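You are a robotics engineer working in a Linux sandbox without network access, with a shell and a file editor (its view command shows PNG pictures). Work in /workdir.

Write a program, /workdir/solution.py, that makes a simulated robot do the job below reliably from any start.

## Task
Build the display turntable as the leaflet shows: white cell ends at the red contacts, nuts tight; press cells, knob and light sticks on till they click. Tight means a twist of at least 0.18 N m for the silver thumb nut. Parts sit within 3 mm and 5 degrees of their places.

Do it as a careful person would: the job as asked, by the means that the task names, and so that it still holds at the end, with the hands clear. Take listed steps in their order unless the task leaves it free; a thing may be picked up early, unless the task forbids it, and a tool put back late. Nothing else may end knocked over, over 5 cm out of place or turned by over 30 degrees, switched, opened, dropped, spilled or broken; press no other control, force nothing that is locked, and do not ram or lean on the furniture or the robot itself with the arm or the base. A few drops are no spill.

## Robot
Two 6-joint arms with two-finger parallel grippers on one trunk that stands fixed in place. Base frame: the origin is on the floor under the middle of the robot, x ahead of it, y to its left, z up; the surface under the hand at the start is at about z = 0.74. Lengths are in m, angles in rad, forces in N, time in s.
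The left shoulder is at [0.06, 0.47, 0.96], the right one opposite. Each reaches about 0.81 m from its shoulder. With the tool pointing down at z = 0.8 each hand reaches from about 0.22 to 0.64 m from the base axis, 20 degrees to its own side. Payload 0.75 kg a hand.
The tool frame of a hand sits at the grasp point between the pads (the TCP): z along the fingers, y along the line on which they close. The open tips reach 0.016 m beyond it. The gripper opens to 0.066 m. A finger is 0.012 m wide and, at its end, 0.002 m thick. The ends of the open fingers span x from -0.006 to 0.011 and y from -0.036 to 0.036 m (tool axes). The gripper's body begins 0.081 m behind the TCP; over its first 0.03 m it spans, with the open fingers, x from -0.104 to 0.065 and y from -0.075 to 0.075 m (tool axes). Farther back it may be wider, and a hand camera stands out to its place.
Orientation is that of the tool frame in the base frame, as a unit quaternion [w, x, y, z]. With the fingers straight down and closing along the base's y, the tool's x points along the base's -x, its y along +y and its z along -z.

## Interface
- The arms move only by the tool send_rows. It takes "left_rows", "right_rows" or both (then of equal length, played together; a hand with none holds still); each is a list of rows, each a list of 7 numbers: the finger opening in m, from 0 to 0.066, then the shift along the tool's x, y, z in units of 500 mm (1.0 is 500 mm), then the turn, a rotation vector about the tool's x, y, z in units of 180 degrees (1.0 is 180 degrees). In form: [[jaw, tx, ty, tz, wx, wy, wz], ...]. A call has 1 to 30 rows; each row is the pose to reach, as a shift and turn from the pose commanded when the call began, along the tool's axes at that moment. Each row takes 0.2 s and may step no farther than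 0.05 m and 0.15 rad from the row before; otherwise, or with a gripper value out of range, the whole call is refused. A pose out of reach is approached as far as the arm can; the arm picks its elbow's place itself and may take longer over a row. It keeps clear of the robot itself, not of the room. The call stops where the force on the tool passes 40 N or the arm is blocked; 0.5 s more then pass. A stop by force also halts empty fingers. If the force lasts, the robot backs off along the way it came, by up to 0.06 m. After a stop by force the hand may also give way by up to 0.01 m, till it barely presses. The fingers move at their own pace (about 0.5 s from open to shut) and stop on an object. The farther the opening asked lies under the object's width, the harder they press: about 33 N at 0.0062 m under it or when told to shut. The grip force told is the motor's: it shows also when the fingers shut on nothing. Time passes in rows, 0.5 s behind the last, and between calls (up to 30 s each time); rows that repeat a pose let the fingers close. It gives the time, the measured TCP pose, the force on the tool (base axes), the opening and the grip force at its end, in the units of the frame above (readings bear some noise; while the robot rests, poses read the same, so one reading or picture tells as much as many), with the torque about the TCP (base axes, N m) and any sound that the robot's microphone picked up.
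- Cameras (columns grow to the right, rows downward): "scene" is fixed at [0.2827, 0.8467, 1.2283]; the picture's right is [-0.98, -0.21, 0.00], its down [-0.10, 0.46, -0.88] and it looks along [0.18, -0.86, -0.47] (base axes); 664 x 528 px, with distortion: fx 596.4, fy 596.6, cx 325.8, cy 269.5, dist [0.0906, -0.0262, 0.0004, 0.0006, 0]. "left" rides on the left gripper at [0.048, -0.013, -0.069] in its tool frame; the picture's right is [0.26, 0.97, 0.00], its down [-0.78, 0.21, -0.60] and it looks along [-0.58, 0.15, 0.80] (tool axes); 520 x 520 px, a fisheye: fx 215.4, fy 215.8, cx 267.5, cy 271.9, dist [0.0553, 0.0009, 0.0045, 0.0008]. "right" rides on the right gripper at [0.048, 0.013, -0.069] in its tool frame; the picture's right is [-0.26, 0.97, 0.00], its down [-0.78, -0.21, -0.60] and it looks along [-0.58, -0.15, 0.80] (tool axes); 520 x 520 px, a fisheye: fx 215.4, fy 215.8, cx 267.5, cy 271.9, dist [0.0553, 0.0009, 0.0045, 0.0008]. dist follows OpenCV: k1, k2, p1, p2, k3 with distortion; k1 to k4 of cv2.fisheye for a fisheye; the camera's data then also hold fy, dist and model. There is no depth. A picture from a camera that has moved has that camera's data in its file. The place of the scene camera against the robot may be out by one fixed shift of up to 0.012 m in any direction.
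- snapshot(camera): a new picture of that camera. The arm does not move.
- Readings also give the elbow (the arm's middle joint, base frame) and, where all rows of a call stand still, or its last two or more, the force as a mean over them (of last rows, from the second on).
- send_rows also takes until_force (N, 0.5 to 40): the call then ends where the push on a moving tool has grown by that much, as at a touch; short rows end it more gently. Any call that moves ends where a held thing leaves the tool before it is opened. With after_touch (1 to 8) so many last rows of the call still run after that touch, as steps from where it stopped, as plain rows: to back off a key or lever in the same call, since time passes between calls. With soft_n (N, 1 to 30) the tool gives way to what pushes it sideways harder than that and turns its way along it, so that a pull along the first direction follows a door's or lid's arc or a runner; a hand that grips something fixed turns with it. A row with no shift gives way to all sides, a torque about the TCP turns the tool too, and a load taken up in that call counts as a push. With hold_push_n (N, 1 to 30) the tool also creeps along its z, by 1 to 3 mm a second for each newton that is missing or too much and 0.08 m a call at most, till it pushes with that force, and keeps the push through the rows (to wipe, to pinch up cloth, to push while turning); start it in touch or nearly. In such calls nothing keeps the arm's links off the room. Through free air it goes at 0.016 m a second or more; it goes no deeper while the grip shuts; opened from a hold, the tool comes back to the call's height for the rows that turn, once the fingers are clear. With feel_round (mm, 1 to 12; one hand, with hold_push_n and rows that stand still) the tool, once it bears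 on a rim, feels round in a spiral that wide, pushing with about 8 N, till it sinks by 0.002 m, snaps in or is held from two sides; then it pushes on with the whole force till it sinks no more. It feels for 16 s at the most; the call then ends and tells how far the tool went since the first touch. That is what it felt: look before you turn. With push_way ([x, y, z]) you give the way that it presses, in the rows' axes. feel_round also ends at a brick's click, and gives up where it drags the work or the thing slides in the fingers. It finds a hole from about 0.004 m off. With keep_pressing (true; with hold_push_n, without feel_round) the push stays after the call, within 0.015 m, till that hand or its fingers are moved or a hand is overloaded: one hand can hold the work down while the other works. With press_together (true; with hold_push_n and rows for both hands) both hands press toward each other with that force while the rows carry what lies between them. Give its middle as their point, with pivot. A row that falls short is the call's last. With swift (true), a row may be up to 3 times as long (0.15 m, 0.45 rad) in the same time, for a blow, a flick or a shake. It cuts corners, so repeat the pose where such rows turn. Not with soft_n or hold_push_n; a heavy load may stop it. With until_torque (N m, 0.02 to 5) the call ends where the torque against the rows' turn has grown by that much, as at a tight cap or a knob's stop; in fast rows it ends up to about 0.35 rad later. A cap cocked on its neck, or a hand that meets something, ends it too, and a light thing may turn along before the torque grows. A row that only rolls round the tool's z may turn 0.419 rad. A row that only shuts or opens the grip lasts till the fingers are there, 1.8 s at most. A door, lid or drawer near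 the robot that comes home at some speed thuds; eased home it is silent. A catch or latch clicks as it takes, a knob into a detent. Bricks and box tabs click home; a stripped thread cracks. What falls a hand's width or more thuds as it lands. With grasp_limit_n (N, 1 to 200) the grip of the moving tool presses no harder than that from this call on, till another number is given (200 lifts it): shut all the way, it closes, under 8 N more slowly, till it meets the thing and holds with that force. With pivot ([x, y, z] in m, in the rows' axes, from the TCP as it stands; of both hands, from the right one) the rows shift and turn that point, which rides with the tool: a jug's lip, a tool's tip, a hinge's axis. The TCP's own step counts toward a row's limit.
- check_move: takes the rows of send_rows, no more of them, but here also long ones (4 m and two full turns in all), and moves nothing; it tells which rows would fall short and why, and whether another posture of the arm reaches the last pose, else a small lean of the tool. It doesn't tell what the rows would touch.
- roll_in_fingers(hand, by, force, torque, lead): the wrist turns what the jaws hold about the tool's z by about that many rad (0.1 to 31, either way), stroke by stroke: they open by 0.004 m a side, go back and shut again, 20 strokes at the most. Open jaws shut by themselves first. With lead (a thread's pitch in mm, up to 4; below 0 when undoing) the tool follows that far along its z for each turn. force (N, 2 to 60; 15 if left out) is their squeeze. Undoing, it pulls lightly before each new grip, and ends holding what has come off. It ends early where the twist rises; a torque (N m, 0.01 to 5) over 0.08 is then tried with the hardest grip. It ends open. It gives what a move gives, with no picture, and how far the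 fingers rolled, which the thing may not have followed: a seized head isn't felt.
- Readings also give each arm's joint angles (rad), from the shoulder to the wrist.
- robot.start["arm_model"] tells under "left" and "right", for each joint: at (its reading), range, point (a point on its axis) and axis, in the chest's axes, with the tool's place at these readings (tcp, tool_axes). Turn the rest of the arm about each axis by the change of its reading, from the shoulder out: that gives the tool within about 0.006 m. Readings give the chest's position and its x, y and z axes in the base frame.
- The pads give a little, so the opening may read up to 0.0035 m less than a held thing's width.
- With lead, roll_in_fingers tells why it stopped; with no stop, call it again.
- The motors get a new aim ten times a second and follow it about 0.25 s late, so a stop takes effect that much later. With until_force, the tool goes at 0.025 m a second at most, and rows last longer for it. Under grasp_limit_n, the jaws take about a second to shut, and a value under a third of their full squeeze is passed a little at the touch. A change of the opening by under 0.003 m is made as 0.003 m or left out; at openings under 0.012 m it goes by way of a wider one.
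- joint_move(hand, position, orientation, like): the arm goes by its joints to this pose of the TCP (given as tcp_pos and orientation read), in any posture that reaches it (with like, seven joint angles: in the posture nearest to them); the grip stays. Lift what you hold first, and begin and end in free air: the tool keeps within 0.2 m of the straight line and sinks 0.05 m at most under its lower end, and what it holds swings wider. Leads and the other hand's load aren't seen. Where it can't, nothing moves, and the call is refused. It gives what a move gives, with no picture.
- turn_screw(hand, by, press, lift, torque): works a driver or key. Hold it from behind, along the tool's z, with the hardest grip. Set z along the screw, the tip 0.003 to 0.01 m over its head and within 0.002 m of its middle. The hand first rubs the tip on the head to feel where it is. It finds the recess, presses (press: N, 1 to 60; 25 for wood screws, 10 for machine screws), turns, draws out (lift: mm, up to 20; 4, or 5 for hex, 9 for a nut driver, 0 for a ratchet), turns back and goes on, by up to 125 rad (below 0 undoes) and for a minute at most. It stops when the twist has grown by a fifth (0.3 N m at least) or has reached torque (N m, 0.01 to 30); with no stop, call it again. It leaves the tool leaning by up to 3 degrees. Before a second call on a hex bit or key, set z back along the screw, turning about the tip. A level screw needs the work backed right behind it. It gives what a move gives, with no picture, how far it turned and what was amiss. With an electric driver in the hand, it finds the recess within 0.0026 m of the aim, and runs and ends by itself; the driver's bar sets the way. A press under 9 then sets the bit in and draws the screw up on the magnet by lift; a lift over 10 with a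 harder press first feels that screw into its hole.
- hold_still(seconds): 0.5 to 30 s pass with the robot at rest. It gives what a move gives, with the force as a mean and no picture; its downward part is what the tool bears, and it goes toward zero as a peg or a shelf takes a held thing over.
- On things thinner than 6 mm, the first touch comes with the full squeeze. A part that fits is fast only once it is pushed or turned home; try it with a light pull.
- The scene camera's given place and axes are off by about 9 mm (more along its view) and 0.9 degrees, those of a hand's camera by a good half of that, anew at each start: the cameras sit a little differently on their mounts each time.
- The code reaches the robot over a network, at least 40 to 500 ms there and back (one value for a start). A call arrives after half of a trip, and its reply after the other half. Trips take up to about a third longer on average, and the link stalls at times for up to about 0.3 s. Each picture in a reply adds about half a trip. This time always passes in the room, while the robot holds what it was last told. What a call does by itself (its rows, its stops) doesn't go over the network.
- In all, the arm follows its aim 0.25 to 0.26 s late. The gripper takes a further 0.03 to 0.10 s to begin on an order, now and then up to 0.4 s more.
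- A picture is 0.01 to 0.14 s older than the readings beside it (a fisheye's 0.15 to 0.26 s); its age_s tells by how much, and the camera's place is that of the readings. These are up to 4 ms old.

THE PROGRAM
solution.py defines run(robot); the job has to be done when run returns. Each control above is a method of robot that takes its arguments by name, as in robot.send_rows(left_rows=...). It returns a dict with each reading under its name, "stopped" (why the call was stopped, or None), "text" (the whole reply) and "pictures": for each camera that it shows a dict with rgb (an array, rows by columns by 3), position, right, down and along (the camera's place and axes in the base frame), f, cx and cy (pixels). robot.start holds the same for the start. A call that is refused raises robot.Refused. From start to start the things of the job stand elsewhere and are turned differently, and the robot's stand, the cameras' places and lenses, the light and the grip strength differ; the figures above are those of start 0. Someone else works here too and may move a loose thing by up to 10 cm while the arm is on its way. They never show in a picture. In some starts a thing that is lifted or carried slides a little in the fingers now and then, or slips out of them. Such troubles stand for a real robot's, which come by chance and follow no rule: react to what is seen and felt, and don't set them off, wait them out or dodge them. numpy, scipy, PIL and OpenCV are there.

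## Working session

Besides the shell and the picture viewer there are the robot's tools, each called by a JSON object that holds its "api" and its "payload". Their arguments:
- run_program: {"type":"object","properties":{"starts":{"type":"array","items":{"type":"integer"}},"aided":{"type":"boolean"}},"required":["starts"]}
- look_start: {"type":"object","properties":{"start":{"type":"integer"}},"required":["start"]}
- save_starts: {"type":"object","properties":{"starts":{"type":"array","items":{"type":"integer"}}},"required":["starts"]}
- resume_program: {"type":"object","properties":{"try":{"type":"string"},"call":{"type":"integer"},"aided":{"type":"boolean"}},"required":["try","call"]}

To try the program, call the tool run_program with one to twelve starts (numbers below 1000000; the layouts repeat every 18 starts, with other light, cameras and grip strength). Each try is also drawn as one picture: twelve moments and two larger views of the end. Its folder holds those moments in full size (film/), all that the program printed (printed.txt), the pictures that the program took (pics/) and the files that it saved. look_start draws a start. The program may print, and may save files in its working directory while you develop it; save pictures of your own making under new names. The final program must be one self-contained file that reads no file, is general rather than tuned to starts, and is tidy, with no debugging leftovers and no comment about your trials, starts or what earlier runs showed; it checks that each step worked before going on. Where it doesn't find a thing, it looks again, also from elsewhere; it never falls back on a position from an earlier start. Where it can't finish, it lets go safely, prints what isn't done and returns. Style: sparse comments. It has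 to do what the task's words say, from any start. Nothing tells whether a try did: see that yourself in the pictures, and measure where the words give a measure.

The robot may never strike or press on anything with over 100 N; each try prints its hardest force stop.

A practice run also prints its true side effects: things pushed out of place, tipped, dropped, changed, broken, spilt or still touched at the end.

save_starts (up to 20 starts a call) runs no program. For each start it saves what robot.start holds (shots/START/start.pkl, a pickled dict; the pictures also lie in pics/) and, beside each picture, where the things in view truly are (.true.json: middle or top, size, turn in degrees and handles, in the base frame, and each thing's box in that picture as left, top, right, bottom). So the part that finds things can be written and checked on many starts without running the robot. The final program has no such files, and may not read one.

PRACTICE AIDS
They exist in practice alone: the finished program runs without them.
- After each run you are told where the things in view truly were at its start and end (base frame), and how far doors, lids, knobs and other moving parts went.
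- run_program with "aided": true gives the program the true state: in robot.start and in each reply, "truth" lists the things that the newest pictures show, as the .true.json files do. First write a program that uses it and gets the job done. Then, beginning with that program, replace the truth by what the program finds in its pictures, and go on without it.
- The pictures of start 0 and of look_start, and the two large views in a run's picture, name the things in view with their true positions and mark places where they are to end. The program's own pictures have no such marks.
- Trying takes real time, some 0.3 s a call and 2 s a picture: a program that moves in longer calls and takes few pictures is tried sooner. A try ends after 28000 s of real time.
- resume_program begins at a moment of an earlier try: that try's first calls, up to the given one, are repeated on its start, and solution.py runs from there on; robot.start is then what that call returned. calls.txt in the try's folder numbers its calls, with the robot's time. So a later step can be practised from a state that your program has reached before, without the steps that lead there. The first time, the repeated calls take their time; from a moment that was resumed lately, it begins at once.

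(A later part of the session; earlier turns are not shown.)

```bash
cd /workdir && wc -l src/*.py && cat src/k_haul.py
```

```text
    96 src/a_geom.py
   165 src/b_models.py
   182 src/c_vision.py
    44 src/d_hand.py
    45 src/e_kin.py
   207 src/f_arm.py
    66 src/g_hand.py
   123 src/g_spot.py
   127 src/g_trace.py
   195 src/h_parts.py
    57 src/i_rig.py
   287 src/j_bench.py
   115 src/k_haul.py
   326 src/l_build.py
   217 src/m_job.py
  2252 total


# ---------------------------------------------------------------- moving the base

SWING = 58 * DEG
LAG = np.array([0.1, 0.08, 0.06, 0.01, 0.03, 0.01])


class Porter(Bench):
    """Slides and turns the base, as the arms reach only part of it where it stands."""

    def lane(self, yaw):
        """The range of y in which the base, so turned, clears both trays."""
        half = 0.105 * abs(np.sin(yaw)) + 0.085 * abs(np.cos(yaw)) + 0.016
        middle = np.mean(self.gap)
        return min(self.gap[0] + half, middle), max(self.gap[1] - half, middle)

    def nearest(self, yaw):
        """The least x of the base, so turned. A foot that passes the table's edge would catch on it."""
        return self.front + 0.09 * abs(np.cos(yaw)) + 0.068 * abs(np.sin(yaw))

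    def stretch(self, T, steps):
        """How hard it is to reach the seats of these steps with the base at T."""
        cost = 0
        for kind, at in steps:
            part, p = PARTS[kind], (T @ at)[:3, 3]
            over = {hand.side: max(norm((p - shoulder(hand.sign))[:2]) - 0.565, 0) / part.leeway for hand in self.hands.values()}
            cost += min(over['left'] ** 2, over['right'] ** 2 + 0.3) if kind == 'nut' else over[part.side] ** 2
        return cost

    def stance(self, steps):
        """The best pose of the base for these steps, counting the work of turning it."""
        now = yaw_of(self.rig.T)
        poses = [on_table(self.nearest(yaw), y, yaw) for yaw in now + np.arange(-180, 180, 3) * DEG for y in np.linspace(*self.lane(yaw), 5)]
        return min(poses, key=lambda T: self.stretch(T, steps) + 0.25 * abs(wrap(yaw_of(T) - now)))

    def glide(self, place, turn):
        """The poses of the base on its way, clear of the trays and the edge."""
        start = self.rig.T[:2, 3]
        shares = np.linspace(0, 1, int(max(norm(place - start) / 0.008, abs(turn) / 0.06)) + 3)
        yaws, line = yaw_of(self.rig.T) + shares * turn, start + np.outer(shares, place - start)
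        line = np.array([(max(x, self.nearest(yaw)), np.clip(y, *self.lane(yaw))) for (x, y), yaw in zip(line, yaws)])
        line += np.outer(np.maximum(1 - 4 * shares, 0), start - line[0])
        return [on_table(*p, yaw) for p, yaw in zip(line, yaws)]

    def handle(self, hand, spot, poses, least):
        """The tool's pose on the base that holds an upright spot through these poses, its pads facing the pull."""
        way, middle = [apply(T, np.array([*spot[:2], 0]) * MM) for T in poses], len(poses) // 2
        out, pull = way[middle] - shoulder(hand.sign), unit(way[middle + 1] - way[middle - 1])
        heading = (np.arctan2(out[1], out[0]) - yaw_of(poses[middle])) / DEG
        holds = [grip(*spot[:3], heading + aside, tilt) for tilt in range(least, 46, 4) for aside in range(-45, 46, 15)]
        costs = [max(strain(hand, T @ hold, 0.025) for T in poses[::4] + poses[-1:]) - 1.5 * (pull @ (poses[middle] @ hold)[:3, 1]) ** 2
                 for hold in holds]
        if min(costs) == np.inf:
            raise Trouble('the base is out of reach')
        return holds[np.argmin(costs)]

    def haul(self, spots, place, turn):
        """Slides and turns the base, each hand holding its spot (x, y, floor, width)."""
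        hands, top = list(spots), self.rig.T[2, 3] + 0.115
        holds = {hand: self.handle(hand, spot, self.glide(place, turn), 24 * (len(spots) - 1)) for hand, spot in spots.items()}
        self.park(*(hand for hand in self.hands.values() if hand not in hands))
        self.out |= {hand.side for hand in hands}
        play({hand: hand.plan(self.route(hand, hand.raised(self.rig.T @ holds[hand], top))) for hand in hands})
        for hand, spot in spots.items():
            if not self.rig.see(hand.look()):
                raise Trouble('the base has moved')
            T = self.rig.T @ holds[hand]
            hand.jaw = spot[3] * MM + 0.014
            above = hand.raised(T, top - 0.03)
            hand.follow(hand.path(hand.tool, above) + hand.path(above, T), 0.02)
            hand.settle(T, 1.2 * MM, 2)
            if norm(hand.miss(T)) < 7 * MM:
                hand.set_jaw(0)
            note('handle', hand.side, hand.miss(T) / MM, hand.width / MM, np.arccos(-T[2, 2]) / DEG)
            if abs(hand.width - spot[3] * MM) > 3 * MM:
                raise Trouble('no hold on the base')
        poses = self.glide(place, turn)
        holds = {hand: inv(poses[0]) @ hand.tool for hand in hands}
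        lag = {hand: hand.aim - hand.q for hand in hands}
        guesses = [self.rig.T]
        for stretch in filter(len, np.split(np.array(poses[1:]), [2, 4, *range(7, len(poses), 3)]) + [poses[-1:]]):
            paths = {hand: [hand.joints(T @ holds[hand]) + lag[hand] for T in stretch] for hand in hands}
            play({hand: hand.ramp(hand.aim, path[0], 0.015) + path[1:] for hand, path in paths.items()})
            T = np.mean([hand.tool @ inv(holds[hand]) for hand in hands], 0)
            guesses.append(on_table(*T[:2, 3], yaw_of(T)))
            lag = {hand: np.clip(hand.aim - hand.q, -LAG, LAG) for hand in hands}
        play({hand: hand.ramp(hand.aim, hand.slack(), 0.02) for hand in hands})
        set_jaws({hand: spot[3] * MM + 0.014 for hand, spot in spots.items()})
        play({hand: hand.plan(hand.path(hand.tool, hand.raised(hand.tool, top))) for hand in hands})
        set_jaws(dict.fromkeys(hands, OPEN))
        view = hands[0].look()
        for self.rig.T in guesses[:-5:-1]:
            if self.rig.see(view, 10, 6):
                note('after haul', (self.rig.T - poses[-1])[:3, 3] / MM, wrap(yaw_of(self.rig.T) - yaw_of(poses[-1])) / DEG)
                return
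        raise Trouble('lost the base')

    def arrange(self, steps):
        """Brings the base to where the seats of these steps are within reach."""
        left, right = self.hands.values()
        goal = self.stance(steps)
        note('stance', goal[:2, 3], yaw_of(goal) / DEG, self.stretch(goal, steps), self.stretch(self.rig.T, steps))
        for _ in range(8):
            place, rest = goal[:2, 3], wrap(yaw_of(goal) - yaw_of(self.rig.T))
            if self.stretch(self.rig.T, steps) < self.stretch(goal, steps) + 0.6:
                break
            if abs(rest) < 3 * DEG or self.rig.T[0, 3] > self.front + 0.13:
                hand = min(left, right, key=lambda hand: norm(self.rig.T[:3, 3] - shoulder(hand.sign)))
                self.haul({hand: (0, 0, 26, 6)}, place, 0)
                continue
            angles = [(wrap(yaw_of(self.rig.T) + np.arctan2(y, x) - np.pi / 2), x, y) for x, y in POSTS]
            strokes = [(np.clip(a + rest, -SWING, SWING) - a, x, y) for a, x, y in angles if abs(a) < SWING + 0.02]
            turn, x, y = max(strokes, key=lambda stroke: stroke[0] / rest)
            self.haul({left: (x, y, 26, 14), right: (-x, -y, 26, 14)}, place, turn)
```

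```bash
cd /workdir && cat src/m_job.py
```

```text
# ---------------------------------------------------------------- the job

TURN, PITCH = 2 * np.pi, 1 * MM
SLOT_POSES = [pose(R=rot([lean * DEG, 0, 0])) for lean in (0, -3.5, 3.5, -7, 7)]
SLOT_POSES += [pose(np.array([-5 * way, 0, 4.7]) * MM, rot_y(5 * way * DEG)) for way in SIDES]
STANCES = {0: STEPS[:1], 1: STEPS[1:3], 2: STEPS[2:3], 3: STEPS[3:]}


class Task:
    """One step of the leaflet and how far it has come."""

    def __init__(self, kind, at):
        self.kind, self.part, self.at, self.hand = kind, PARTS[kind], at, None
        self.hold, self.fast, self.angle, self.twists = None, False, 0, []


class Builder(Handler):
    def __init__(self, robot):
        super().__init__(robot)
        self.faults = Trouble, robot.Refused, ValueError, IndexError

    def screw(self, task):
        """Turns the held nut until it is tight. Near the end it goes in small steps, lest the nut be wrung out of the fingers."""
        hand, twists = task.hand, task.twists
        first, last = 2.0 * hand.sign, -ROLL_LIMIT * hand.sign
        hand.bear(3)
        centre, aim = (hand.tool @ inv(self.held[2]))[:3, 3], hand.aim
        floor = (self.rig.T @ task.at @ task.part.grips[0])[2, 3] + 1 * MM
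        while True:
            while True:
                side, before = hand.tool[:3, 1], hand.q[5]
                centre = centre + side * (side @ (hand.tool[:3, 3] - centre))
                rise = np.array(twists[-3:]) - np.median(twists[:7]) if twists else np.zeros(1)
                if rise[-1] > 0.27 or rise.min() > 0.2:
                    note('  tight', task.angle / TURN, np.median(twists[:7]), np.array(twists[-6:]) * 100)
                    return
                if abs(last - hand.aim[5]) < 0.05:
                    break
                step = max(task.angle - 0.5 * TURN, 0.3 if rise[-1] < 0.08 else 0.15)
                hand.roll(hand.aim[5] - hand.sign * min(step, abs(last - hand.aim[5])), aim)
                task.angle -= abs(hand.q[5] - before)
                twists.append(hand.torque[2])
            overdue = task.angle < -3 * TURN
            if (overdue or norm((hand.tool[:3, 3] - centre)[:2]) > 6 * MM) and not self.caught(hand):
                task.hold = None
                raise Trouble('the nut is not on its post')
            if overdue:
                return print('A nut is down on the deck, but turns in the fingers before the twist has risen.')
            centre[2] = floor + max(task.angle, 0) / TURN * PITCH
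            hand.set_jaw(0.034)
            hand.roll(first, hand.slack())
            hand.settle(hand.aimed(centre, 0, -hand.sign * first), 0.8 * MM, 3)
            hand.set_jaw(0)
            if not task.part.fills(hand.width):
                raise Trouble('the nut has left the fingers')
            aim = hand.slack()

    def prepare(self):
        if len(self.rig.built) in STANCES:
            self.arrange(STANCES[len(self.rig.built)])

    def covered(self, task):
        """Whether a large part that is not in hand may be hiding the base."""
        away = any(norm((T - self.rig.T)[:2, 3]) > 0.15 for T in self.places('deck'))
        return task.part.body.size > 0.06 and not self.held and (self.astray or task.kind == 'deck' and not away)

    def take(self, task):
        left, right = self.hands.values()
        task.hand = None
        covered = task.kind == 'deck' and self.covered(task)
        if task.kind == 'deck' and not covered:
            self.relocate()
        hands, target = self.preferred(task.part), self.rig.T @ task.at
        if task.kind == 'nut':
            hands = [right if span(left, target) > max(span(right, target), 0.575) else left]
        task.at = self.fetch(task.kind, task.at, hands, task.part.grips)
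        task.hand = self.held[0]
        if covered:
            self.relocate()

    def insert(self, task):
        hand = task.hand
        hand.clicked = task.fast = False
        T = self.lower(task.at)
        task.hold, task.angle, task.twists = self.held[2], 6.25 * TURN - abs(hand.q[5] - hand.joints(T)[5]), []

    def fasten(self, task):
        """Brings a part that is in its seat home, and lets it go."""
        hand, part, T, nut = task.hand, task.part, self.rig.T @ task.at, task.kind == 'nut'
        if not self.held:
            self.hover(hand, T @ task.hold, 0.035)
            if not self.grasp(hand, part, lifted(T, max(task.angle, 0) / TURN * PITCH * nut), task.hold):
                task.hold, self.last_seen, self.astray = None, T[:3, 3], True
                raise Trouble(f'the {part.name} has left its seat')
            if not nut:
                self.seat(hand, part, T @ task.hold)
        if nut:
            self.screw(task)
        self.release(hand, part)
        if part.click and not (hand.clicked or part.tall):
            corners = apply(T, part.body.corners())
            self.press(hand, np.r_[corners[:, :2].mean(0), corners[:, 2].max()])
        task.fast = hand.clicked or not part.click

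    def sighted(self, task, view):
        """Where a view shows the part against its seat, or None."""
        body = task.part.body
        if body is BACKDROP:
            starts, shift = SLOT_POSES, [2.5, 1, 1.5]
        else:
            starts, shift = [np.eye(4)], [1.5, 1.5, 2]
            self.rig.see(view, others=[(body, self.rig.T @ task.at)])
        T = self.rig.T @ task.at
        fits = [locate(view, body, T @ start, shift, [1.5, 1.5, 1], self.scene(), T[:3, :3]) for start in starts]
        found = max(fits, key=lambda found: found.score * found.count ** 0.5)
        note('  check', found.score, found.count, (found.T - T)[:3, 3] / MM, rotvec(T[:3, :3].T @ found.T[:3, :3]) / DEG)
        return found.T if found.score > 0.4 else None

    def sits(self, task):
        """Whether the part is seen in its place. One that only leans or stands high is gripped again, any other is fetched anew."""
        hand, seen = task.hand, None
        for spin in (None, 0.8, -0.8):
            view = hand.look() if spin is None else self.watch(hand, (self.rig.T @ task.at)[:3, 3], 0.2, 0.3, spin)
            seen, T = self.sighted(task, view), self.rig.T @ task.at
            if seen is not None:
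                off, axis = seen[:3, 3] - T[:3, 3], (inv(T) @ seen)[:3, 2]
                if norm(off[:2]) < 3 * MM and off[2] < 3.5 * MM and norm(axis[:2]) < (2.4 if task.kind == 'backdrop' else 5) * DEG:
                    return True
                if task.kind == 'backdrop' and norm(off) < 4 * MM and abs(axis[0]) < 1.5 * DEG:
                    task.fast = False
                    return False
        if task.kind == 'nut':
            task.fast = seen is None
            return task.fast
        task.hold, task.fast, self.last_seen, self.astray = None, False, T[:3, 3], seen is None
        self.loose[:0] = [(task.kind, seen)] * (seen is not None)
        return False

    def install(self, task):
        if task.hold is None:
            if not self.held:
                self.take(task)
            self.insert(task)
            checkpoint(self, 'entered', task)
        if not task.fast:
            self.fasten(task)
        if not (task.hand.clicked and task.part.click or self.sits(task) and task.fast):
            raise Trouble(f'the {task.part.name} is not home yet')
        self.rig.built.append((task.kind, task.at))

    def free_hands(self, task, keep=False):
        """Brings the hands into free air. A part on its way to its seat may be kept, any other is put back."""
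        if self.held:
            hand, part, hold = self.held
            if hand is task.hand and hand.clicked and part.click:
                task.hold = hold
            if task.hold is not None or not part.fills(hand.width):
                self.last_seen, self.held, self.astray = hand.tool[:3, 3], None, task.hold is None
        busy = [hand for hand in self.hands.values() if hand.side in self.out]
        empty = [hand for hand in busy if not (self.held and self.held[0] is hand)]
        if empty:
            play({hand: hand.ramp(hand.aim, hand.slack(), 0.04) for hand in empty})
            set_jaws({hand: hand.width + 0.012 for hand in empty})
        for hand in busy:
            hand.rise(max(TABLE_Z + 0.11 - hand.tool[2, 3], 0.025))
            hand.jump(hand.slack())
        if empty:
            set_jaws(dict.fromkeys(empty, OPEN))
        if self.held and not (keep and self.held[0] is task.hand):
            self.set_down(*self.source)

    def persist(self, step, task):
        """Tries a step again and again, as long as there is hope."""
        tries = 0
        while tries < (16 if task.kind == 'backdrop' else 8):
            try:
                if tries:
                    self.free_hands(task, tries % 4 or task.kind == 'backdrop')
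                    if self.front and not (task.fast or self.covered(task)):
                        self.relocate()
                return step()
            except self.faults as fault:
                note('TROUBLE', fault, '' if isinstance(fault, Trouble) else 'BUG ' + traceback.format_exc()[-500:])
                tries, last = tries + (4 if isinstance(fault, Lost) else 1), fault
        raise Trouble(last)

    def build(self):
        task = Task(*STEPS[0])
        try:
            if not self.front:
                self.persist(self.explore, task)
                checkpoint(self, 'explored')
            for step in STEPS[len(self.rig.built):]:
                task = Task(*step)
                self.persist(self.prepare, task)
                self.persist(lambda: self.install(task), task)
                checkpoint(self, f'done {len(self.rig.built) - 1}')
            print('The turntable is built.')
        except Trouble as trouble:
            rest = ', '.join(PARTS[kind].name for kind, _ in STEPS[len(self.rig.built):])
            print(f'GAVE UP: {trouble}. Not fitted: {rest}.')
        self.withdraw(task)

    def withdraw(self, task):
        for tries in range(3):
            try:
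                if tries or len(self.rig.built) < len(STEPS):
                    self.free_hands(task)
                return self.park(*self.hands.values())
            except self.faults as fault:
                print(f'The hands are not clear yet: {fault}.')


def run(robot):
    Builder(robot).build()
```

```bash
cd /workdir && cat src/h_parts.py && cat src/e_kin.py
```

```text
# ---------------------------------------------------------------- parts and grips

PINCH = np.array([2, 0, 10]) * MM
FINGER_RINGS = [(16, -3, 9, 2.5), (11, -5, 10, 5), (6, -7, 11, 7), (0, -9, 12, 9), (-7, -12, 13, 12), (-14, -14, 15, 15),
                (-22, -17, 17, 19), (-32, -21, 19, 28), (-44, -25, 22, 39), (-58, -28, 23, 39)]
PALM = np.array([(x, y, -81) for x in np.linspace(-104, 65, 14) for y in np.linspace(-75, 75, 11)]
                + [(x, y, -62) for x in (40, 52, 64) for y in (-26, -13, 0, 13, 26)]) * MM
LYING = pose(R=rot_y(np.pi / 2))
LEANS = np.arange(-42, 64, 7) * DEG
TRAY_Z = TABLE_Z + 4 * MM


def gripper_points(jaw):
    fingers = [(x, side * (jaw / MM / 2 + y), z) for z, x0, x1, thick in FINGER_RINGS
               for x in np.linspace(x0, x1, 3 if z > -10 else 5) for y in (thick / 3, thick) for side in SIDES]
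    return np.vstack([np.array(fingers) * MM, PALM])


def finger_gap(jaw, points):
    """How far the fingers are from the nearest of these points in the tool's frame."""
    (x, y, z), (levels, *bounds) = points.T / MM, np.array(FINGER_RINGS[::-1]).T
    x0, x1, thick = (np.interp(z, levels, bound) for bound in bounds)
    y = np.abs(y) - jaw / MM / 2
    return norm(np.maximum(np.c_[x0 - x, x - x1, -y, y - thick, z - levels[-1]], 0)).min() * MM


def grip(x, y, floor, heading=0, tilt=0):
    """Tool pose that pinches at (x, y) with the fingertips at the height floor (mm, degrees)."""
    R = rot_z(heading * DEG) @ rot_y(-tilt * DEG) @ TOOL_DOWN
    drop = 7 * np.cos(tilt * DEG) + max(6 * np.sin(tilt * DEG), -4 * np.sin(tilt * DEG))
    return pose(np.array([x, y, floor + drop]) * MM - R @ PINCH, R)


def squared(hold, planned):
    """The hold once the pads have centred the part and turned its faces to theirs."""
    side, pinch = planned[:3, 1], apply(hold, PINCH)
    R = rot(np.cross(hold[:3, 1], side)) @ hold[:3, :3]
    return pose(pinch - side * (side @ (pinch - planned[:3, 3])) - R @ PINCH, R)


def turns(*degrees):
    return [pose(R=rot_z(a * DEG)) for a in degrees]


def resting(height, period=1, step=1, lay=np.eye(4)):
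    """The poses in which a thing may lie this high (mm) over the table."""
    return headings(lifted(TABLE_TOP, height * MM) @ lay, period, step)


class Part:
    """A kind of part. Its grips are tool poses in its frame, its twins the turns that leave it as it is.

    It meets its seat entry mm above it, and can be seated about leeway mm beyond an upright hand's reach.
    One that has to click is pushed with up to click newtons while it is held."""

    def __init__(self, name, side, body, rests, width=0, grips=(), twins=(), entry=0, leeway=0, click=0):
        self.name, self.side, self.body, self.rests, self.width = name, side, body, rests, width * MM
        self.grips, self.twins, self.entry, self.leeway, self.click = grips, twins, entry * MM, leeway * MM, click
        self.ajar, self.tall = self.width + (0.007 if width > 10 else 0.028), bool(body.hi[:, 2].max() > 0.055)

    def tilt(self, T):
        """How far the part at T is from lying as it should."""
        return abs(lean_of(T) - lean_of(self.rests[0]))

    def rolled(self, T):
        """T turned about the part's axis so that a lying part has its x downward, as its grips expect."""
        return T @ pose(R=rot_z(np.arctan2(-T[2, 1], -T[2, 0]) * (self.rests[0][2, 2] < 0.5)))

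    def fills(self, width):
        return max(self.width - 4.5 * MM, 1 * MM) < width < self.width + 2.5 * MM


ROUND, ROLLS, TILTS = turns(*range(0, 360, 15)), turns(0, -8, 8, -16, 16), range(0, 40, 4)
BOTH_WAYS = [(heading, tilt) for heading in (0, 180) for tilt in (0, 6, 12, 18, 24, -6, -12)]


def upright(floor):
    return [grip(0, 0, floor, 0, tilt) for tilt in TILTS]


def lying(floor):
    return [inv(LYING) @ grip(0, 0, floor, 90 + way, tilt) for way, tilt in BOTH_WAYS]


# Large things come first, as each is looked for in what the earlier ones leave of a picture.
PARTS = {
    'deck': Part('deck', 'left', DECK, resting(15, 360, 10), 30,
                 [grip(0, 0, 6.5, h, t) for h in range(0, 360, 15) for t in (0, 6, 12)], turns(0), 25, 40),
    'backdrop': Part('backdrop', 'left', BACKDROP, resting(4, 180, 15), 4,
                     [grip(x, 0, 85, *way) for x in (0, -25, 25) for way in BOTH_WAYS], turns(0, 180), 9.5, 50),
    'left tray': Part('left tray', 'left', LEFT_TRAY, resting(0, 180, 6)),
    'nut': Part('thumb nut', 'left', NUT, resting(4), 25, [grip(0, 0, 4) @ pose([PINCH[0], 0, 0])], ROUND, 9, 12),
    'wheel': Part('wheel', 'left', WHEEL, resting(11, 180, 30, LYING), 16, lying(-1), ROLLS, 4.5, 60),
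    'stick': Part('light stick', 'left', STICK, resting(4), 16, upright(23), ROUND, 8.3, 60, 29),
    'platter': Part('platter', 'right', PLATTER, resting(14), 43, upright(8.5), ROUND, 6.5, 100),
    'orange': Part('orange gear', 'right', ORANGE_GEAR, resting(4), 16, upright(24), ROUND, 17, 100),
    'right tray': Part('right tray', 'right', RIGHT_TRAY, resting(0, 180, 6)),
    'motor': Part('motor', 'right', MOTOR, resting(4, 360, 20), 28, [grip(-2, 0, 3.5, *way) for way in BOTH_WAYS], turns(0), 7.5, 40),
    'blue': Part('blue gear', 'right', BLUE_GEAR, resting(4), 16, upright(9), ROUND, 17, 100),
    'green': Part('green gear', 'right', GREEN_GEAR, resting(4), 16, upright(9), ROUND, 17, 100),
    'cell': Part('cell', 'right', CELL, resting(17, 360, 20, LYING), 49, lying(6.5), ROLLS, 17.6, 40, 13),
    'knob': Part('knob', 'right', KNOB, resting(4), 20, upright(3), ROUND, 9.8, 60, 17),
}


def crosswise(kind, z, width, headings=range(0, 360, 12)):
    """A kind of part as it is taken when it has tumbled: across its body at the height z (mm), from any side."""
    part = PARTS[kind]
    return Part(part.name, part.side, SOLIDS.get(part.body, part.body), part.rests, width,
                [pose([0, 0, z * MM], rot_z(a * DEG)) for a in headings])


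TUMBLED = {'motor': [crosswise('motor', 7.5, 28, (0, 180)), crosswise('motor', 7.5, 58, (90, 270))],
           'cell': [crosswise('cell', z, 25) for z in (0, -15, 15)],
           'orange': [crosswise('orange', 26, 16), crosswise('orange', 3.5, 59)],
           'blue': [crosswise('blue', 3.5, 30), crosswise('blue', 14, 16)],
           'green': [crosswise('green', 3.5, 42), crosswise('green', 14, 16)],
           'nut': [crosswise('nut', z, 25) for z in (11, 8.5)],
           'wheel': [crosswise('wheel', z, 14) for z in (-3, 3)],
           'knob': [crosswise('knob', 8, 20)],
           'stick': [crosswise('stick', z, 16) for z in (32, 48)]}


def span(hand, T):
    return norm((T[:3, 3] - shoulder(hand.sign))[:2])


def strain(hand, T, rise):
    """How awkward it is for the arm to stand at T and to rise from there; infinite if it cannot."""
    low, high = inverse(hand.sign, T), inverse(hand.sign, lifted(T, rise))
    if low is None or high is None or min(low[2], high[2]) < 0.4 or wrist(T)[0] < TRUNK_X:
        return np.inf
    if np.any(low < JOINT_LOW + 0.12) or np.any(low > JOINT_HIGH - 0.12):
        return np.inf
    lean = np.arccos(min(-T[2, 2], 1))
    return (lean / 0.4) ** 2 + (low[5] / 2.8) ** 2 + (max(0.95 - min(low[2], high[2]), 0) / 0.35) ** 2


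def clearance(T, points, scene):
    points = apply(T, points)
    return min([points[:, 2].min() - TABLE_Z] + [body.distance(apply(inv(at), points)) for body, at in scene
                                                 if norm(at[:3, 3] - T[:3, 3]) < 0.26])


def crowding(T, points, scene):
    room = clearance(T, points, scene)
    return np.inf if room < 0.5 * MM else (max(6 * MM - room, 0) / (3 * MM)) ** 2


def leaning(side, tilt):
    """Tool orientation that closes along side, with the fingers tilted out of their steepest way down."""
    down = unit(side * side[2] - UP)
    return np.array([np.cross(side, down), side, down]).T @ rot_y(-tilt)


def headroom(T):
    """How far the tool at T could sink before its palm met the low fittings of a tray."""
    return apply(T, PALM)[:, 2].min() - TABLE_Z - 0.019


def landings(part, hold):
    """Costs and tool poses of putting a held part down on a tray's floor over the origin."""
    tips = np.array([(x, 0, z) for z, *xs, _ in FINGER_RINGS for x in xs]) * MM
    for tilt in LEANS:
        T = pose(R=leaning(np.array([0, 1, 0]), tilt)) @ inv(hold)
        T = pose([*-apply(T, part.body.middle)[:2], TRAY_Z + 1.5 * MM - apply(T, part.body.rim)[:, 2].min()]) @ T
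        drop = max(0, TRAY_Z + 2 * MM - apply(T @ hold, tips)[:, 2].min(), -headroom(T @ hold))
        yield (part.tilt(T) / (0.1 if part.tall else 0.3)) ** 2 + (drop / (4 * MM)) ** 2 + 2 * tilt ** 2, lifted(T @ hold, drop)


def cheapest(options, surcharge):
    """Of options that begin with their cost, the cheapest once the surcharge is added, or None."""
    least, best = np.inf, None
    for option in sorted(options, key=lambda option: option[0]):
        if option[0] < least and (cost := option[0] + surcharge(*option[1:])) < least:
            least, best = cost, option[1:]
    return least, best


def best_twin(hand, part, T, hold, scene, rise, jaw):
    """Cost and pose of the twin of T that the hand takes best with this hold.

    The backdrop is thin enough to pass between the gripper's points, so its own edges are kept clear as well."""
    points = gripper_points(jaw)
    edges = [apply(at, body.rim) for body, at in scene if body is BACKDROP and body is not part.body]

    def hindrance(twin):
        gap = min([1] + [finger_gap(opening, apply(inv(lifted(twin @ hold, height)), edge))
                         for edge in edges for opening, height in ((jaw, 0), (OPEN, 0.035))])
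        return crowding(twin @ hold, points, scene) + (np.inf if gap < 3 * MM else (max(13 * MM - gap, 0) / (5 * MM)) ** 2)

    cost, best = cheapest([(strain(hand, T @ twin @ hold, rise), T @ twin) for twin in part.twins], hindrance)
    return cost, best and best[0]


# ---------------------------------------------------------------- arm kinematics

UPPER_ARM = np.array([0.0595, 0.0, 0.3])
FOREARM, HAND = 0.3, 0.2
TRUNK_X = 0.212
JOINT_LOW = np.array([-3.0, -1.75, 0.3, -3.0, -1.8, -3.0])
JOINT_HIGH = np.array([3.0, 1.2, 3.05, 3.0, 2.15, 3.0])
TOOL_DOWN = np.diag([-1.0, 1.0, -1.0])


def shoulder(sign):
    return np.array([0.06, 0.47 * sign, 0.96])


def forward(sign, q):
    """Tool pose and Jacobian (shift, then turn) for six joint angles."""
    R, p, axes, points = np.eye(3), shoulder(sign), [], []
    spin, bend = -sign * UP, np.array([0.0, 1.0, 0.0])
    links = ((spin, 0 * UP), (bend, UPPER_ARM), (bend, FOREARM * UP), (spin, 0 * UP), (bend, HAND * UP), (spin, 0 * UP))
    for angle, (axis, link) in zip(q, links):
        axes.append(R @ axis)
        points.append(p)
        R = R @ rot(axis * angle)
        p = p + R @ link
    return pose(p, R), np.vstack([np.cross(axes, p - np.array(points)).T, np.array(axes).T])


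def wrist(T):
    return T[:3, 3] - HAND * T[:3, 2]


def inverse(sign, T):
    """Joint angles for a tool pose, or None where it is out of reach."""
    w = wrist(T) - shoulder(sign)
    upper = norm(UPPER_ARM)
    cosine = (w @ w - upper ** 2 - FOREARM ** 2) / (2 * upper * FOREARM)
    if abs(cosine) > 1:
        return None
    bend, crank, heading = np.arccos(cosine), np.arctan2(UPPER_ARM[0], UPPER_ARM[2]), np.arctan2(w[1], w[0])
    lift = np.arctan2(norm(w[:2]), w[2]) - np.arctan2(FOREARM * np.sin(bend), upper + FOREARM * cosine)
    M = (rot_z(heading) @ rot_y(lift + bend)).T @ T[:3, :3]
    return np.array([-sign * heading, lift - crank, bend + crank, -sign * np.arctan2(M[1, 2], M[0, 2]),
                     np.arccos(np.clip(M[2, 2], -1, 1)), -sign * np.arctan2(M[2, 1], -M[2, 0])])
```

```bash
cd /workdir && cat src/l_build.py
```

```text
# ---------------------------------------------------------------- handling parts

LIFT = 0.03
PECKS = np.array([(-0.7, 0), (-1.5, 0), (-1.5, -1.3), (-1.5, 1.3), (-0.7, 0), (-2, -2.4), (-2, 2.4), (-3.5, 0), (-1.5, 0.6), (0.5, -0.6)]) * MM
WIGGLE = np.array([(0, 0, 50), (0, 0, -50), (0, 0, 0), (0.7, 0, 0), (0, 0.7, 0), (-0.7, 0, 0), (0, -0.7, 0), (0, 0, 0)]) * 1e-3
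HAND_OVER = [seat(x, y, 50) for x, y in [(a * i, b * j) for a, b in ((48, 42), (68, 32)) for i in SIDES for j in SIDES] + [(-45, -62), (0, -68)]]
SKEWS = [pose([0, 0, 0.05], rot([a * DEG, 0, 0])) @ pose([0, 0, -0.05]) for a in (0, 4.5, 9, 13)]
ROLL_LIMIT = 2.9


class Handler(Porter):
    """Takes parts up, feels them into their seats and lets them go."""

    def choose(self, hands, part, grips, T, target):
        """The first hand and its best hold that suit both the pick at T and the seat at target, with the twins of both poses.

        A backdrop that is out of an upright hand's reach is taken askew, and swings into line as it leaves its rack."""
        best, scene, later = (np.inf, None, None, None, None, None), self.scene(), self.scene(T)
        for hand, skew in product(hands, SKEWS if part.body is BACKDROP else SKEWS[:1]):
            for hold in grips if best[0] == np.inf else ():
                first, source = best_twin(hand, part, T, skew @ hold, scene, 0.025, part.ajar + 0.005)
                if first < best[0]:
                    second, goal = best_twin(hand, part, target, hold, later, part.entry + 0.012, part.ajar)
                    best = min(best, (first + second, hand, hold, skew, source, goal), key=lambda option: option[0])
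        return best[1:]

    def fetch(self, kind, at, hands, grips):
        """Picks up a part of this kind; returns the twin of its seat that suits the hold."""
        part = PARTS[kind]
        for _ in range(8):
            if self.astray or not self.places(kind):
                self.astray = False
                self.search(kind, self.last_seen)
            if part.tilt(self.places(kind)[0]) > 8 * DEG and self.set_right(kind, self.places(kind)[0]):
                continue
            for guess in self.places(kind):
                hand, hold, skew, T, goal = self.choose(hands, part, grips, guess, self.rig.T @ at)
                if hand:
                    break
            if not hand:
                note('no hold', part.name, guess[:3, 3] / MM)
                if len(hands) == 1:
                    self.hand_over(kind, hands[0])
                elif not self.set_right(kind, guess):
                    self.forget(guess)
                    self.rejected.append(guess)
                continue
            self.forget(guess)
            self.hover(hand, T @ skew @ hold, 0.035)
            rise, lean = (2.5, 3) if kind in ('deck', 'platter') else (1, 1)
            found = locate(hand.look(), part.body, T, [4, 4, rise], [lean, lean, 5 if len(part.rests) > 1 else 0.1], self.scene())
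            note('pick', part.name, found.score, found.count, (found.T - T)[:3, 3] / MM, 'lean', np.arccos(-(T @ hold)[2, 2]) / DEG, 'skew', lean_of(skew) / DEG, hand.side)
            if found.score > (0.32 if self.failures(guess) else 0.4) and self.grasp(hand, part, found.T @ skew, hold):
                self.source, self.astray, self.rejected = (kind, found.T @ skew), False, []
                hand.rise(LIFT)
                return inv(self.rig.T) @ goal
            self.rejected.append(guess)
        raise Lost(f'the {part.name} cannot be picked up')

    def pinch(self, hand, kind, T):
        """The kind of hold and the tool pose with which a tumbled part is best taken and turned, or None."""
        options, scene = [], self.scene(T)
        for part in TUMBLED.get(kind, ()):
            for frame in (T @ across for across in part.grips if abs((T @ across)[2, 1]) < 0.4):
                for R, back in ((leaning(frame[:3, 1], tilt), back) for tilt in LEANS for back in (0, 3.5)):
                    tool = pose(frame[:3, 3] - R @ (PINCH + back * MM * UP), R)
                    if headroom(tool) > 0 and (cost := 0.3 * strain(hand, tool, 0.03)) < np.inf:
                        options.append((cost + back / 3 + min(cost for cost, _ in landings(part, inv(T) @ tool)), part, tool))

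        def hindrance(part, tool):
            points = gripper_points(min(part.ajar + 0.005, OPEN))
            return max(crowding(lifted(tool, height), points, [*scene, (part.body, T)]) for height in (0, 0.012, 0.03))

        return cheapest(options, hindrance)[1]

    def landing(self):
        """The tool pose that puts the held part down on a flat, free place, turned anew and as near to lying right as may be."""
        (hand, part, hold), scene = self.held, self.scene()
        before = (self.source[1] @ hold)[:3, 1]
        lane = [np.array([self.front + x, y, -4 * MM]) for x in np.arange(0.08, 0.35, 0.05) for y in (self.gap[0] + 0.045, self.gap[1] - 0.045)]
        flats = [(p, (max(span(self.hands[part.side], pose(p)) - 0.54, 0) / 0.04) ** 2 + 2 * (p[2] < 0)) for p in self.flats + lane
                 if clearance(pose(p + (TRAY_Z + 0.025) * UP), np.zeros((1, 3)), scene) > 0.018 and self.ground(p) < p[2] + 0.5 * MM]
        options = [(cost + far + (before @ T[:3, 1] > 0.8) + 0.3 * strain(hand, T, 0.03), T) for cost, tool in landings(part, hold)
                   for p, far in flats for twin in ROUND for T in [pose(p) @ twin @ tool]]
        points = np.vstack([gripper_points(part.ajar), apply(inv(hold), part.body.rim)])
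        best = cheapest(options, lambda T: crowding(lifted(T, 4 * MM), points, scene))[1]
        if not best:
            raise Trouble(f'there is no room for the {part.name}')
        return best[0]

    def set_right(self, kind, T):
        """Takes a part that has tumbled or is hemmed in across its body and puts it down anew; tells whether there was a way."""
        for hand in self.preferred(PARTS[kind]):
            if best := self.pinch(hand, kind, T):
                break
        else:
            return False
        part, tool = best
        hold, high = inv(T) @ tool, TABLE_Z + 0.15
        self.forget(T)
        self.hover(hand, tool, 0.035, high)
        found = locate(hand.look(), part.body, T, 2.5, 3, self.scene())
        note('pinch', part.name, hand.side, 'tilt', lean_of(T) / DEG, 'lean', np.arccos(-tool[2, 2]) / DEG, tool[:3, :3][2], part.width / MM, found.score, (found.T - T)[:3, 3] / MM)
        T = pose(apply(found.T, part.body.middle) - apply(T, part.body.middle)) @ T if found.score > 0.45 else T
        if found.score > 0.1 and self.grasp(hand, part, T, hold):
            self.source = kind, T
            hand.rise(LIFT)
            tool = self.landing()
            note('landing', tool[:3, 3] / MM, 'lean', np.arccos(-tool[2, 2]) / DEG, 'left', part.tilt(tool @ inv(self.held[2])) / DEG)
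            self.travel(hand, lifted(tool, 0.025), high)
            hand.settle(lifted(tool, 0.012), 1 * MM, 3)
            hand.line(tool, 0.005)
            note('  landed', hand.miss(tool) / MM, hand.force)
            self.last_seen = tool[:3, 3]
            self.release(hand, part)
        hand.rise(high - hand.tool[2, 3])
        return True

    def hand_over(self, kind, taker):
        """Puts a nut down on the deck, where this hand can take it from straight above."""
        giver = next(hand for hand in self.hands.values() if hand is not taker)
        at = min(HAND_OVER, key=lambda at: max(span(taker, self.rig.T @ at), span(giver, self.rig.T @ at) - 0.06))
        at = self.fetch(kind, at, [giver, taker], upright(4))
        self.set_down(kind, self.rig.T @ at)

    def grasp(self, hand, part, T, hold):
        """Comes down on the part at T and shuts the fingers; tells whether they hold it."""
        above, tolerance = lifted(T @ hold, 0.022), (2.6 if part.body is BACKDROP else 1) * MM
        hand.set_jaw(part.ajar + 0.005)
        hand.follow(hand.path(hand.tool, above) + hand.path(above, T @ hold))
        hand.settle(T @ hold, tolerance, 3)
        if norm(hand.miss(T @ hold)) < 5 * MM + 2 * tolerance:
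            hand.set_jaw(0)
        note('  gripped', hand.miss(T @ hold) / MM, hand.width / MM)
        if part.fills(hand.width):
            self.held = hand, part, squared(inv(T) @ hand.tool, hold)
        else:
            self.release(hand, part)
        return bool(self.held)

    def prop(self, hand):
        """Stands the backdrop's foot against one wall of its slot and tips it that way, as it would not stay upright between them."""
        wall = hand.tool[:3, 1]
        p0 = hand.tool
        hand.rub([[*wall[:2] * 2.5 * MM, 0]], 0.5)
        p1 = hand.tool
        hand.bear(5)
        hand.relax()
        T = hand.tool @ pose([0, 1.7 * MM, 0])
        p2 = hand.tool
        hand.set_jaw(hand.width + 0.0033)
        p3 = hand.tool
        for _ in range(3):
            if wall @ hand.miss(T) < -0.7 * MM:
                hand.nudge(T)
        note('  prop', *[(inv(p0) @ p)[:3, 3] / MM for p in (p1, p2, p3, hand.tool)])

    def release(self, hand, part):
        hand.relax()
        if part.body is BACKDROP and self.held:
            self.prop(hand)
        hand.set_jaw(max(part.ajar, hand.width + 0.005))
        self.held = None
        hand.rise(0.025)
        hand.set_jaw(OPEN)

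    def set_down(self, kind, place):
        hand, part, hold = self.held
        self.hover(hand, place @ hold, 0.022)
        self.refit(hand.look())
        T = place @ self.held[2]
        hand.settle(lifted(T, 0.016), 1 * MM, 3)
        hand.line(T, 0.005)
        self.sink(hand, part, T)
        self.release(hand, part)
        self.loose.insert(0, (kind, place))

    def refit(self, view):
        """Measures how the held part sits in the fingers."""
        hand, part, hold = self.held
        if not part.fills(hand.width):
            raise Trouble(f'the {part.name} has slipped')
        pinch, scene = inv(hand.mount) @ pose(PINCH), staged(view, self.scene())
        pivots = (0, -4, 4, -8, 8) if part.tall else (0,)
        starts = [pinch @ pose(R=rot_y(pivot * DEG)) @ pose(-PINCH) @ inv(hold) for pivot in pivots]
        for shift, turn, least in (((2, 0.4, 1.2), (1, 3, 1), 0.47), ((4, 0.5, 5), (2, 9, 2), 0.4)):
            doubt = freedom(pinch, np.array(shift) * MM, np.array(turn) * DEG * [0.35 if part.tall else 1, 1, 1])
            found = max((view.fit_body(part.body, start, doubt, scene) for start in starts), key=lambda found: found.score)
            fitted = inv(hand.mount @ found.T)
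            log_fit(view, part.body, found, self.scene())
            note('  in hand', found.score, found.count, (inv(fitted) - inv(hold))[:3, 3] / MM, rotvec(fitted[:3, :3].T @ hold[:3, :3]) / DEG)
            if found.score > least:
                self.held = hand, part, fitted
                return

    def sight(self, at):
        """Measures the held part and the base afresh; returns the tool pose that seats the part."""
        hand, part, _ = self.held
        for _ in range(2):
            view = hand.look()
            self.refit(view)
            before = self.rig.T
            load = [(part.body, hand.tool @ inv(self.held[2]))]
            if part.body is DECK or self.rig.see(view, others=load) or self.rig.see(view, 8, 4, load):
                note('  base', LOG[-1]['score'], LOG[-1]['count'], (self.rig.T @ at - before @ at)[:3, 3] / MM)
                return self.rig.T @ at @ self.held[2]
            note('  BASE UNSEEN', LOG[-1]['score'])
            hand.rise(0.025)
        raise Trouble('the base has moved')

    def feel(self, hand, T, axes, line, entry):
        """Slides the part out and back over its seat, bearing lightly; tells whether it has sunk, stuck or slid."""
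        way, rim, stalls, last = 1, 0, 0, np.inf
        for k in range(10):
            along, across, height = axes @ hand.miss(T)
            rim, stalls, last = max(rim, height), (stalls + 1) * (k > 1 and abs(along - last) < 0.25 * MM), along
            if height < max(entry - 3.3 * MM, rim - 1.6 * MM):
                return 'sunk'
            if stalls > 1:
                return 'stuck'
            if way < 0 and along < -2.2 * MM:
                break
            way = -1 if along > 1.6 * MM else way
            step = np.array([way * (1.4 + 0.7 * stalls) * MM, np.clip(line - across, -MM, MM)]) * (k > 0)
            hand.rub([[*(step @ axes[:2, :2]), 0]], 2.5)
            note('    rub', axes @ hand.miss(T) / MM)
        return 'slid'

    def caught(self, hand):
        """Tries the held nut with a pull. A free one rises against no more than the arm's friction, a caught one stays or tips the base."""
        T = hand.tool
        for force in (5, 8, 11):
            hand.bear(-force)
            risen, pull = hand.miss(T)[2], -hand.force[2]
            note('  pull', risen / MM, hand.force)
            if risen > 4.5 * MM or pull > 8:
                break
        if risen > 2 * MM:
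            hand.line(T, 0.005)
        return risen < 4.5 * MM or pull > 6.8

    def lower(self, at):
        """Sets the held part into its seat, feeling for it wherever it lands on the rim."""
        hand, part, hold = self.held
        T, nut = self.rig.T @ at @ hold, part.body is NUT
        self.hover(hand, T, part.entry + 0.014)
        out = unit((T[:3, 3] - shoulder(hand.sign)) * [1, 1, 0])
        if part.body is BACKDROP:
            out = self.rig.T[:3, 1] * np.sign(self.rig.T[:3, 1] @ out)
        axes = np.array([out, np.cross(UP, out), UP])
        for aside in PECKS:
            T = self.sight(at)
            aim = pose(T[:3, 3] + (aside - [1.3 * MM * nut, 0]) @ axes[:2], T[:3, :3])
            hand.line(lifted(aim, part.entry + 0.004))
            hand.settle(lifted(aim, part.entry + 0.004), 1.1 * MM, 2)
            over = axes @ hand.miss(T) / MM
            hand.line(lifted(aim, part.entry - 0.004), 0.004)
            note('  peck', over, axes @ hand.miss(T) / MM, hand.force[2])
            felt = self.feel(hand, T, axes, aside[1], part.entry)
            if nut and felt != 'slid':
                hand.roll(-ROLL_LIMIT * hand.sign, hand.bearing(3))
                if self.caught(hand):
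                    return T
                hand.roll(1.5 * hand.sign, hand.slack())
            elif felt == 'sunk' and self.seat(hand, part, T) and (part.body is not BACKDROP or self.slotted(at)):
                return T
            hand.rise(max(part.entry + 0.014 - hand.miss(T)[2], 0.003))
        raise Trouble(f'the {part.name} does not go into its seat')

    def sink(self, hand, part, T):
        """Lets the part down as its seat guides it; tells whether it got to T, or to where a catch takes it."""
        stalls = 0
        while hand.miss(T)[2] > 1 * MM:
            height = hand.miss(T)[2]
            if height > 2.5 * MM:
                hand.line(lifted(hand.tool, -min(height, 6 * MM)), 0.005)
            for force in (4, 6, 8):
                if hand.miss(T)[2] > max(height - 2 * MM, 1 * MM):
                    hand.bear(force, T)
            note('    sink', hand.miss(T) / MM, hand.force[2])
            if hand.miss(T)[2] > height - 1 * MM:
                if hand.miss(T)[2] < (5.5 if part.click else 3) * MM:
                    break
                stalls += 1
                if stalls > 4 or part.tall:
                    return False
                hand.rub(WIGGLE * stalls, 4)
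                note('  wiggle', hand.miss(T) / MM)
        return True

    def seat(self, hand, part, T):
        """Brings the held part down into its seat; tells whether it may be let go."""
        if not self.sink(hand, part, T):
            return False
        for force in range(9, part.click + 1, 4) or [6] * part.tall:
            if not hand.clicked:
                hand.bear(force, T)
                note('  push', force, hand.miss(T) / MM, hand.force)
        hand.relax()
        return hand.clicked or not (part.click and part.tall)

    def slotted(self, at):
        """Whether the held backdrop is seen between the walls of its slot, and not with a corner on one."""
        self.sight(at)
        hand, _, hold = self.held
        T = inv(self.rig.T @ at) @ hand.tool @ inv(hold)
        note('  level', T[:3, 3] / MM, T[:3, 2] / DEG)
        return abs(T[1, 3]) < 2.5 * MM and abs(T[0, 2]) < 3 * DEG

    def press(self, hand, top):
        """Presses on a point with the fingertips, until there is a click."""
        R = hand.tool[:3, :3]
        T = pose(top - R @ TIP, R)
        hand.jaw = 0.008
        hand.line(lifted(T, 0.012))
        hand.settle(lifted(T, 0.01), 1 * MM, 2)
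        hand.line(lifted(T, -0.002), 0.006)
        for force in (12, 18, 24, 30):
            if not hand.clicked and hand.miss(T)[2] > -5 * MM:
                hand.bear(force, T)
                note('  bear', force, hand.miss(T) / MM, hand.force)
        hand.relax()
        hand.rise(0.02)
        hand.set_jaw(OPEN)
```

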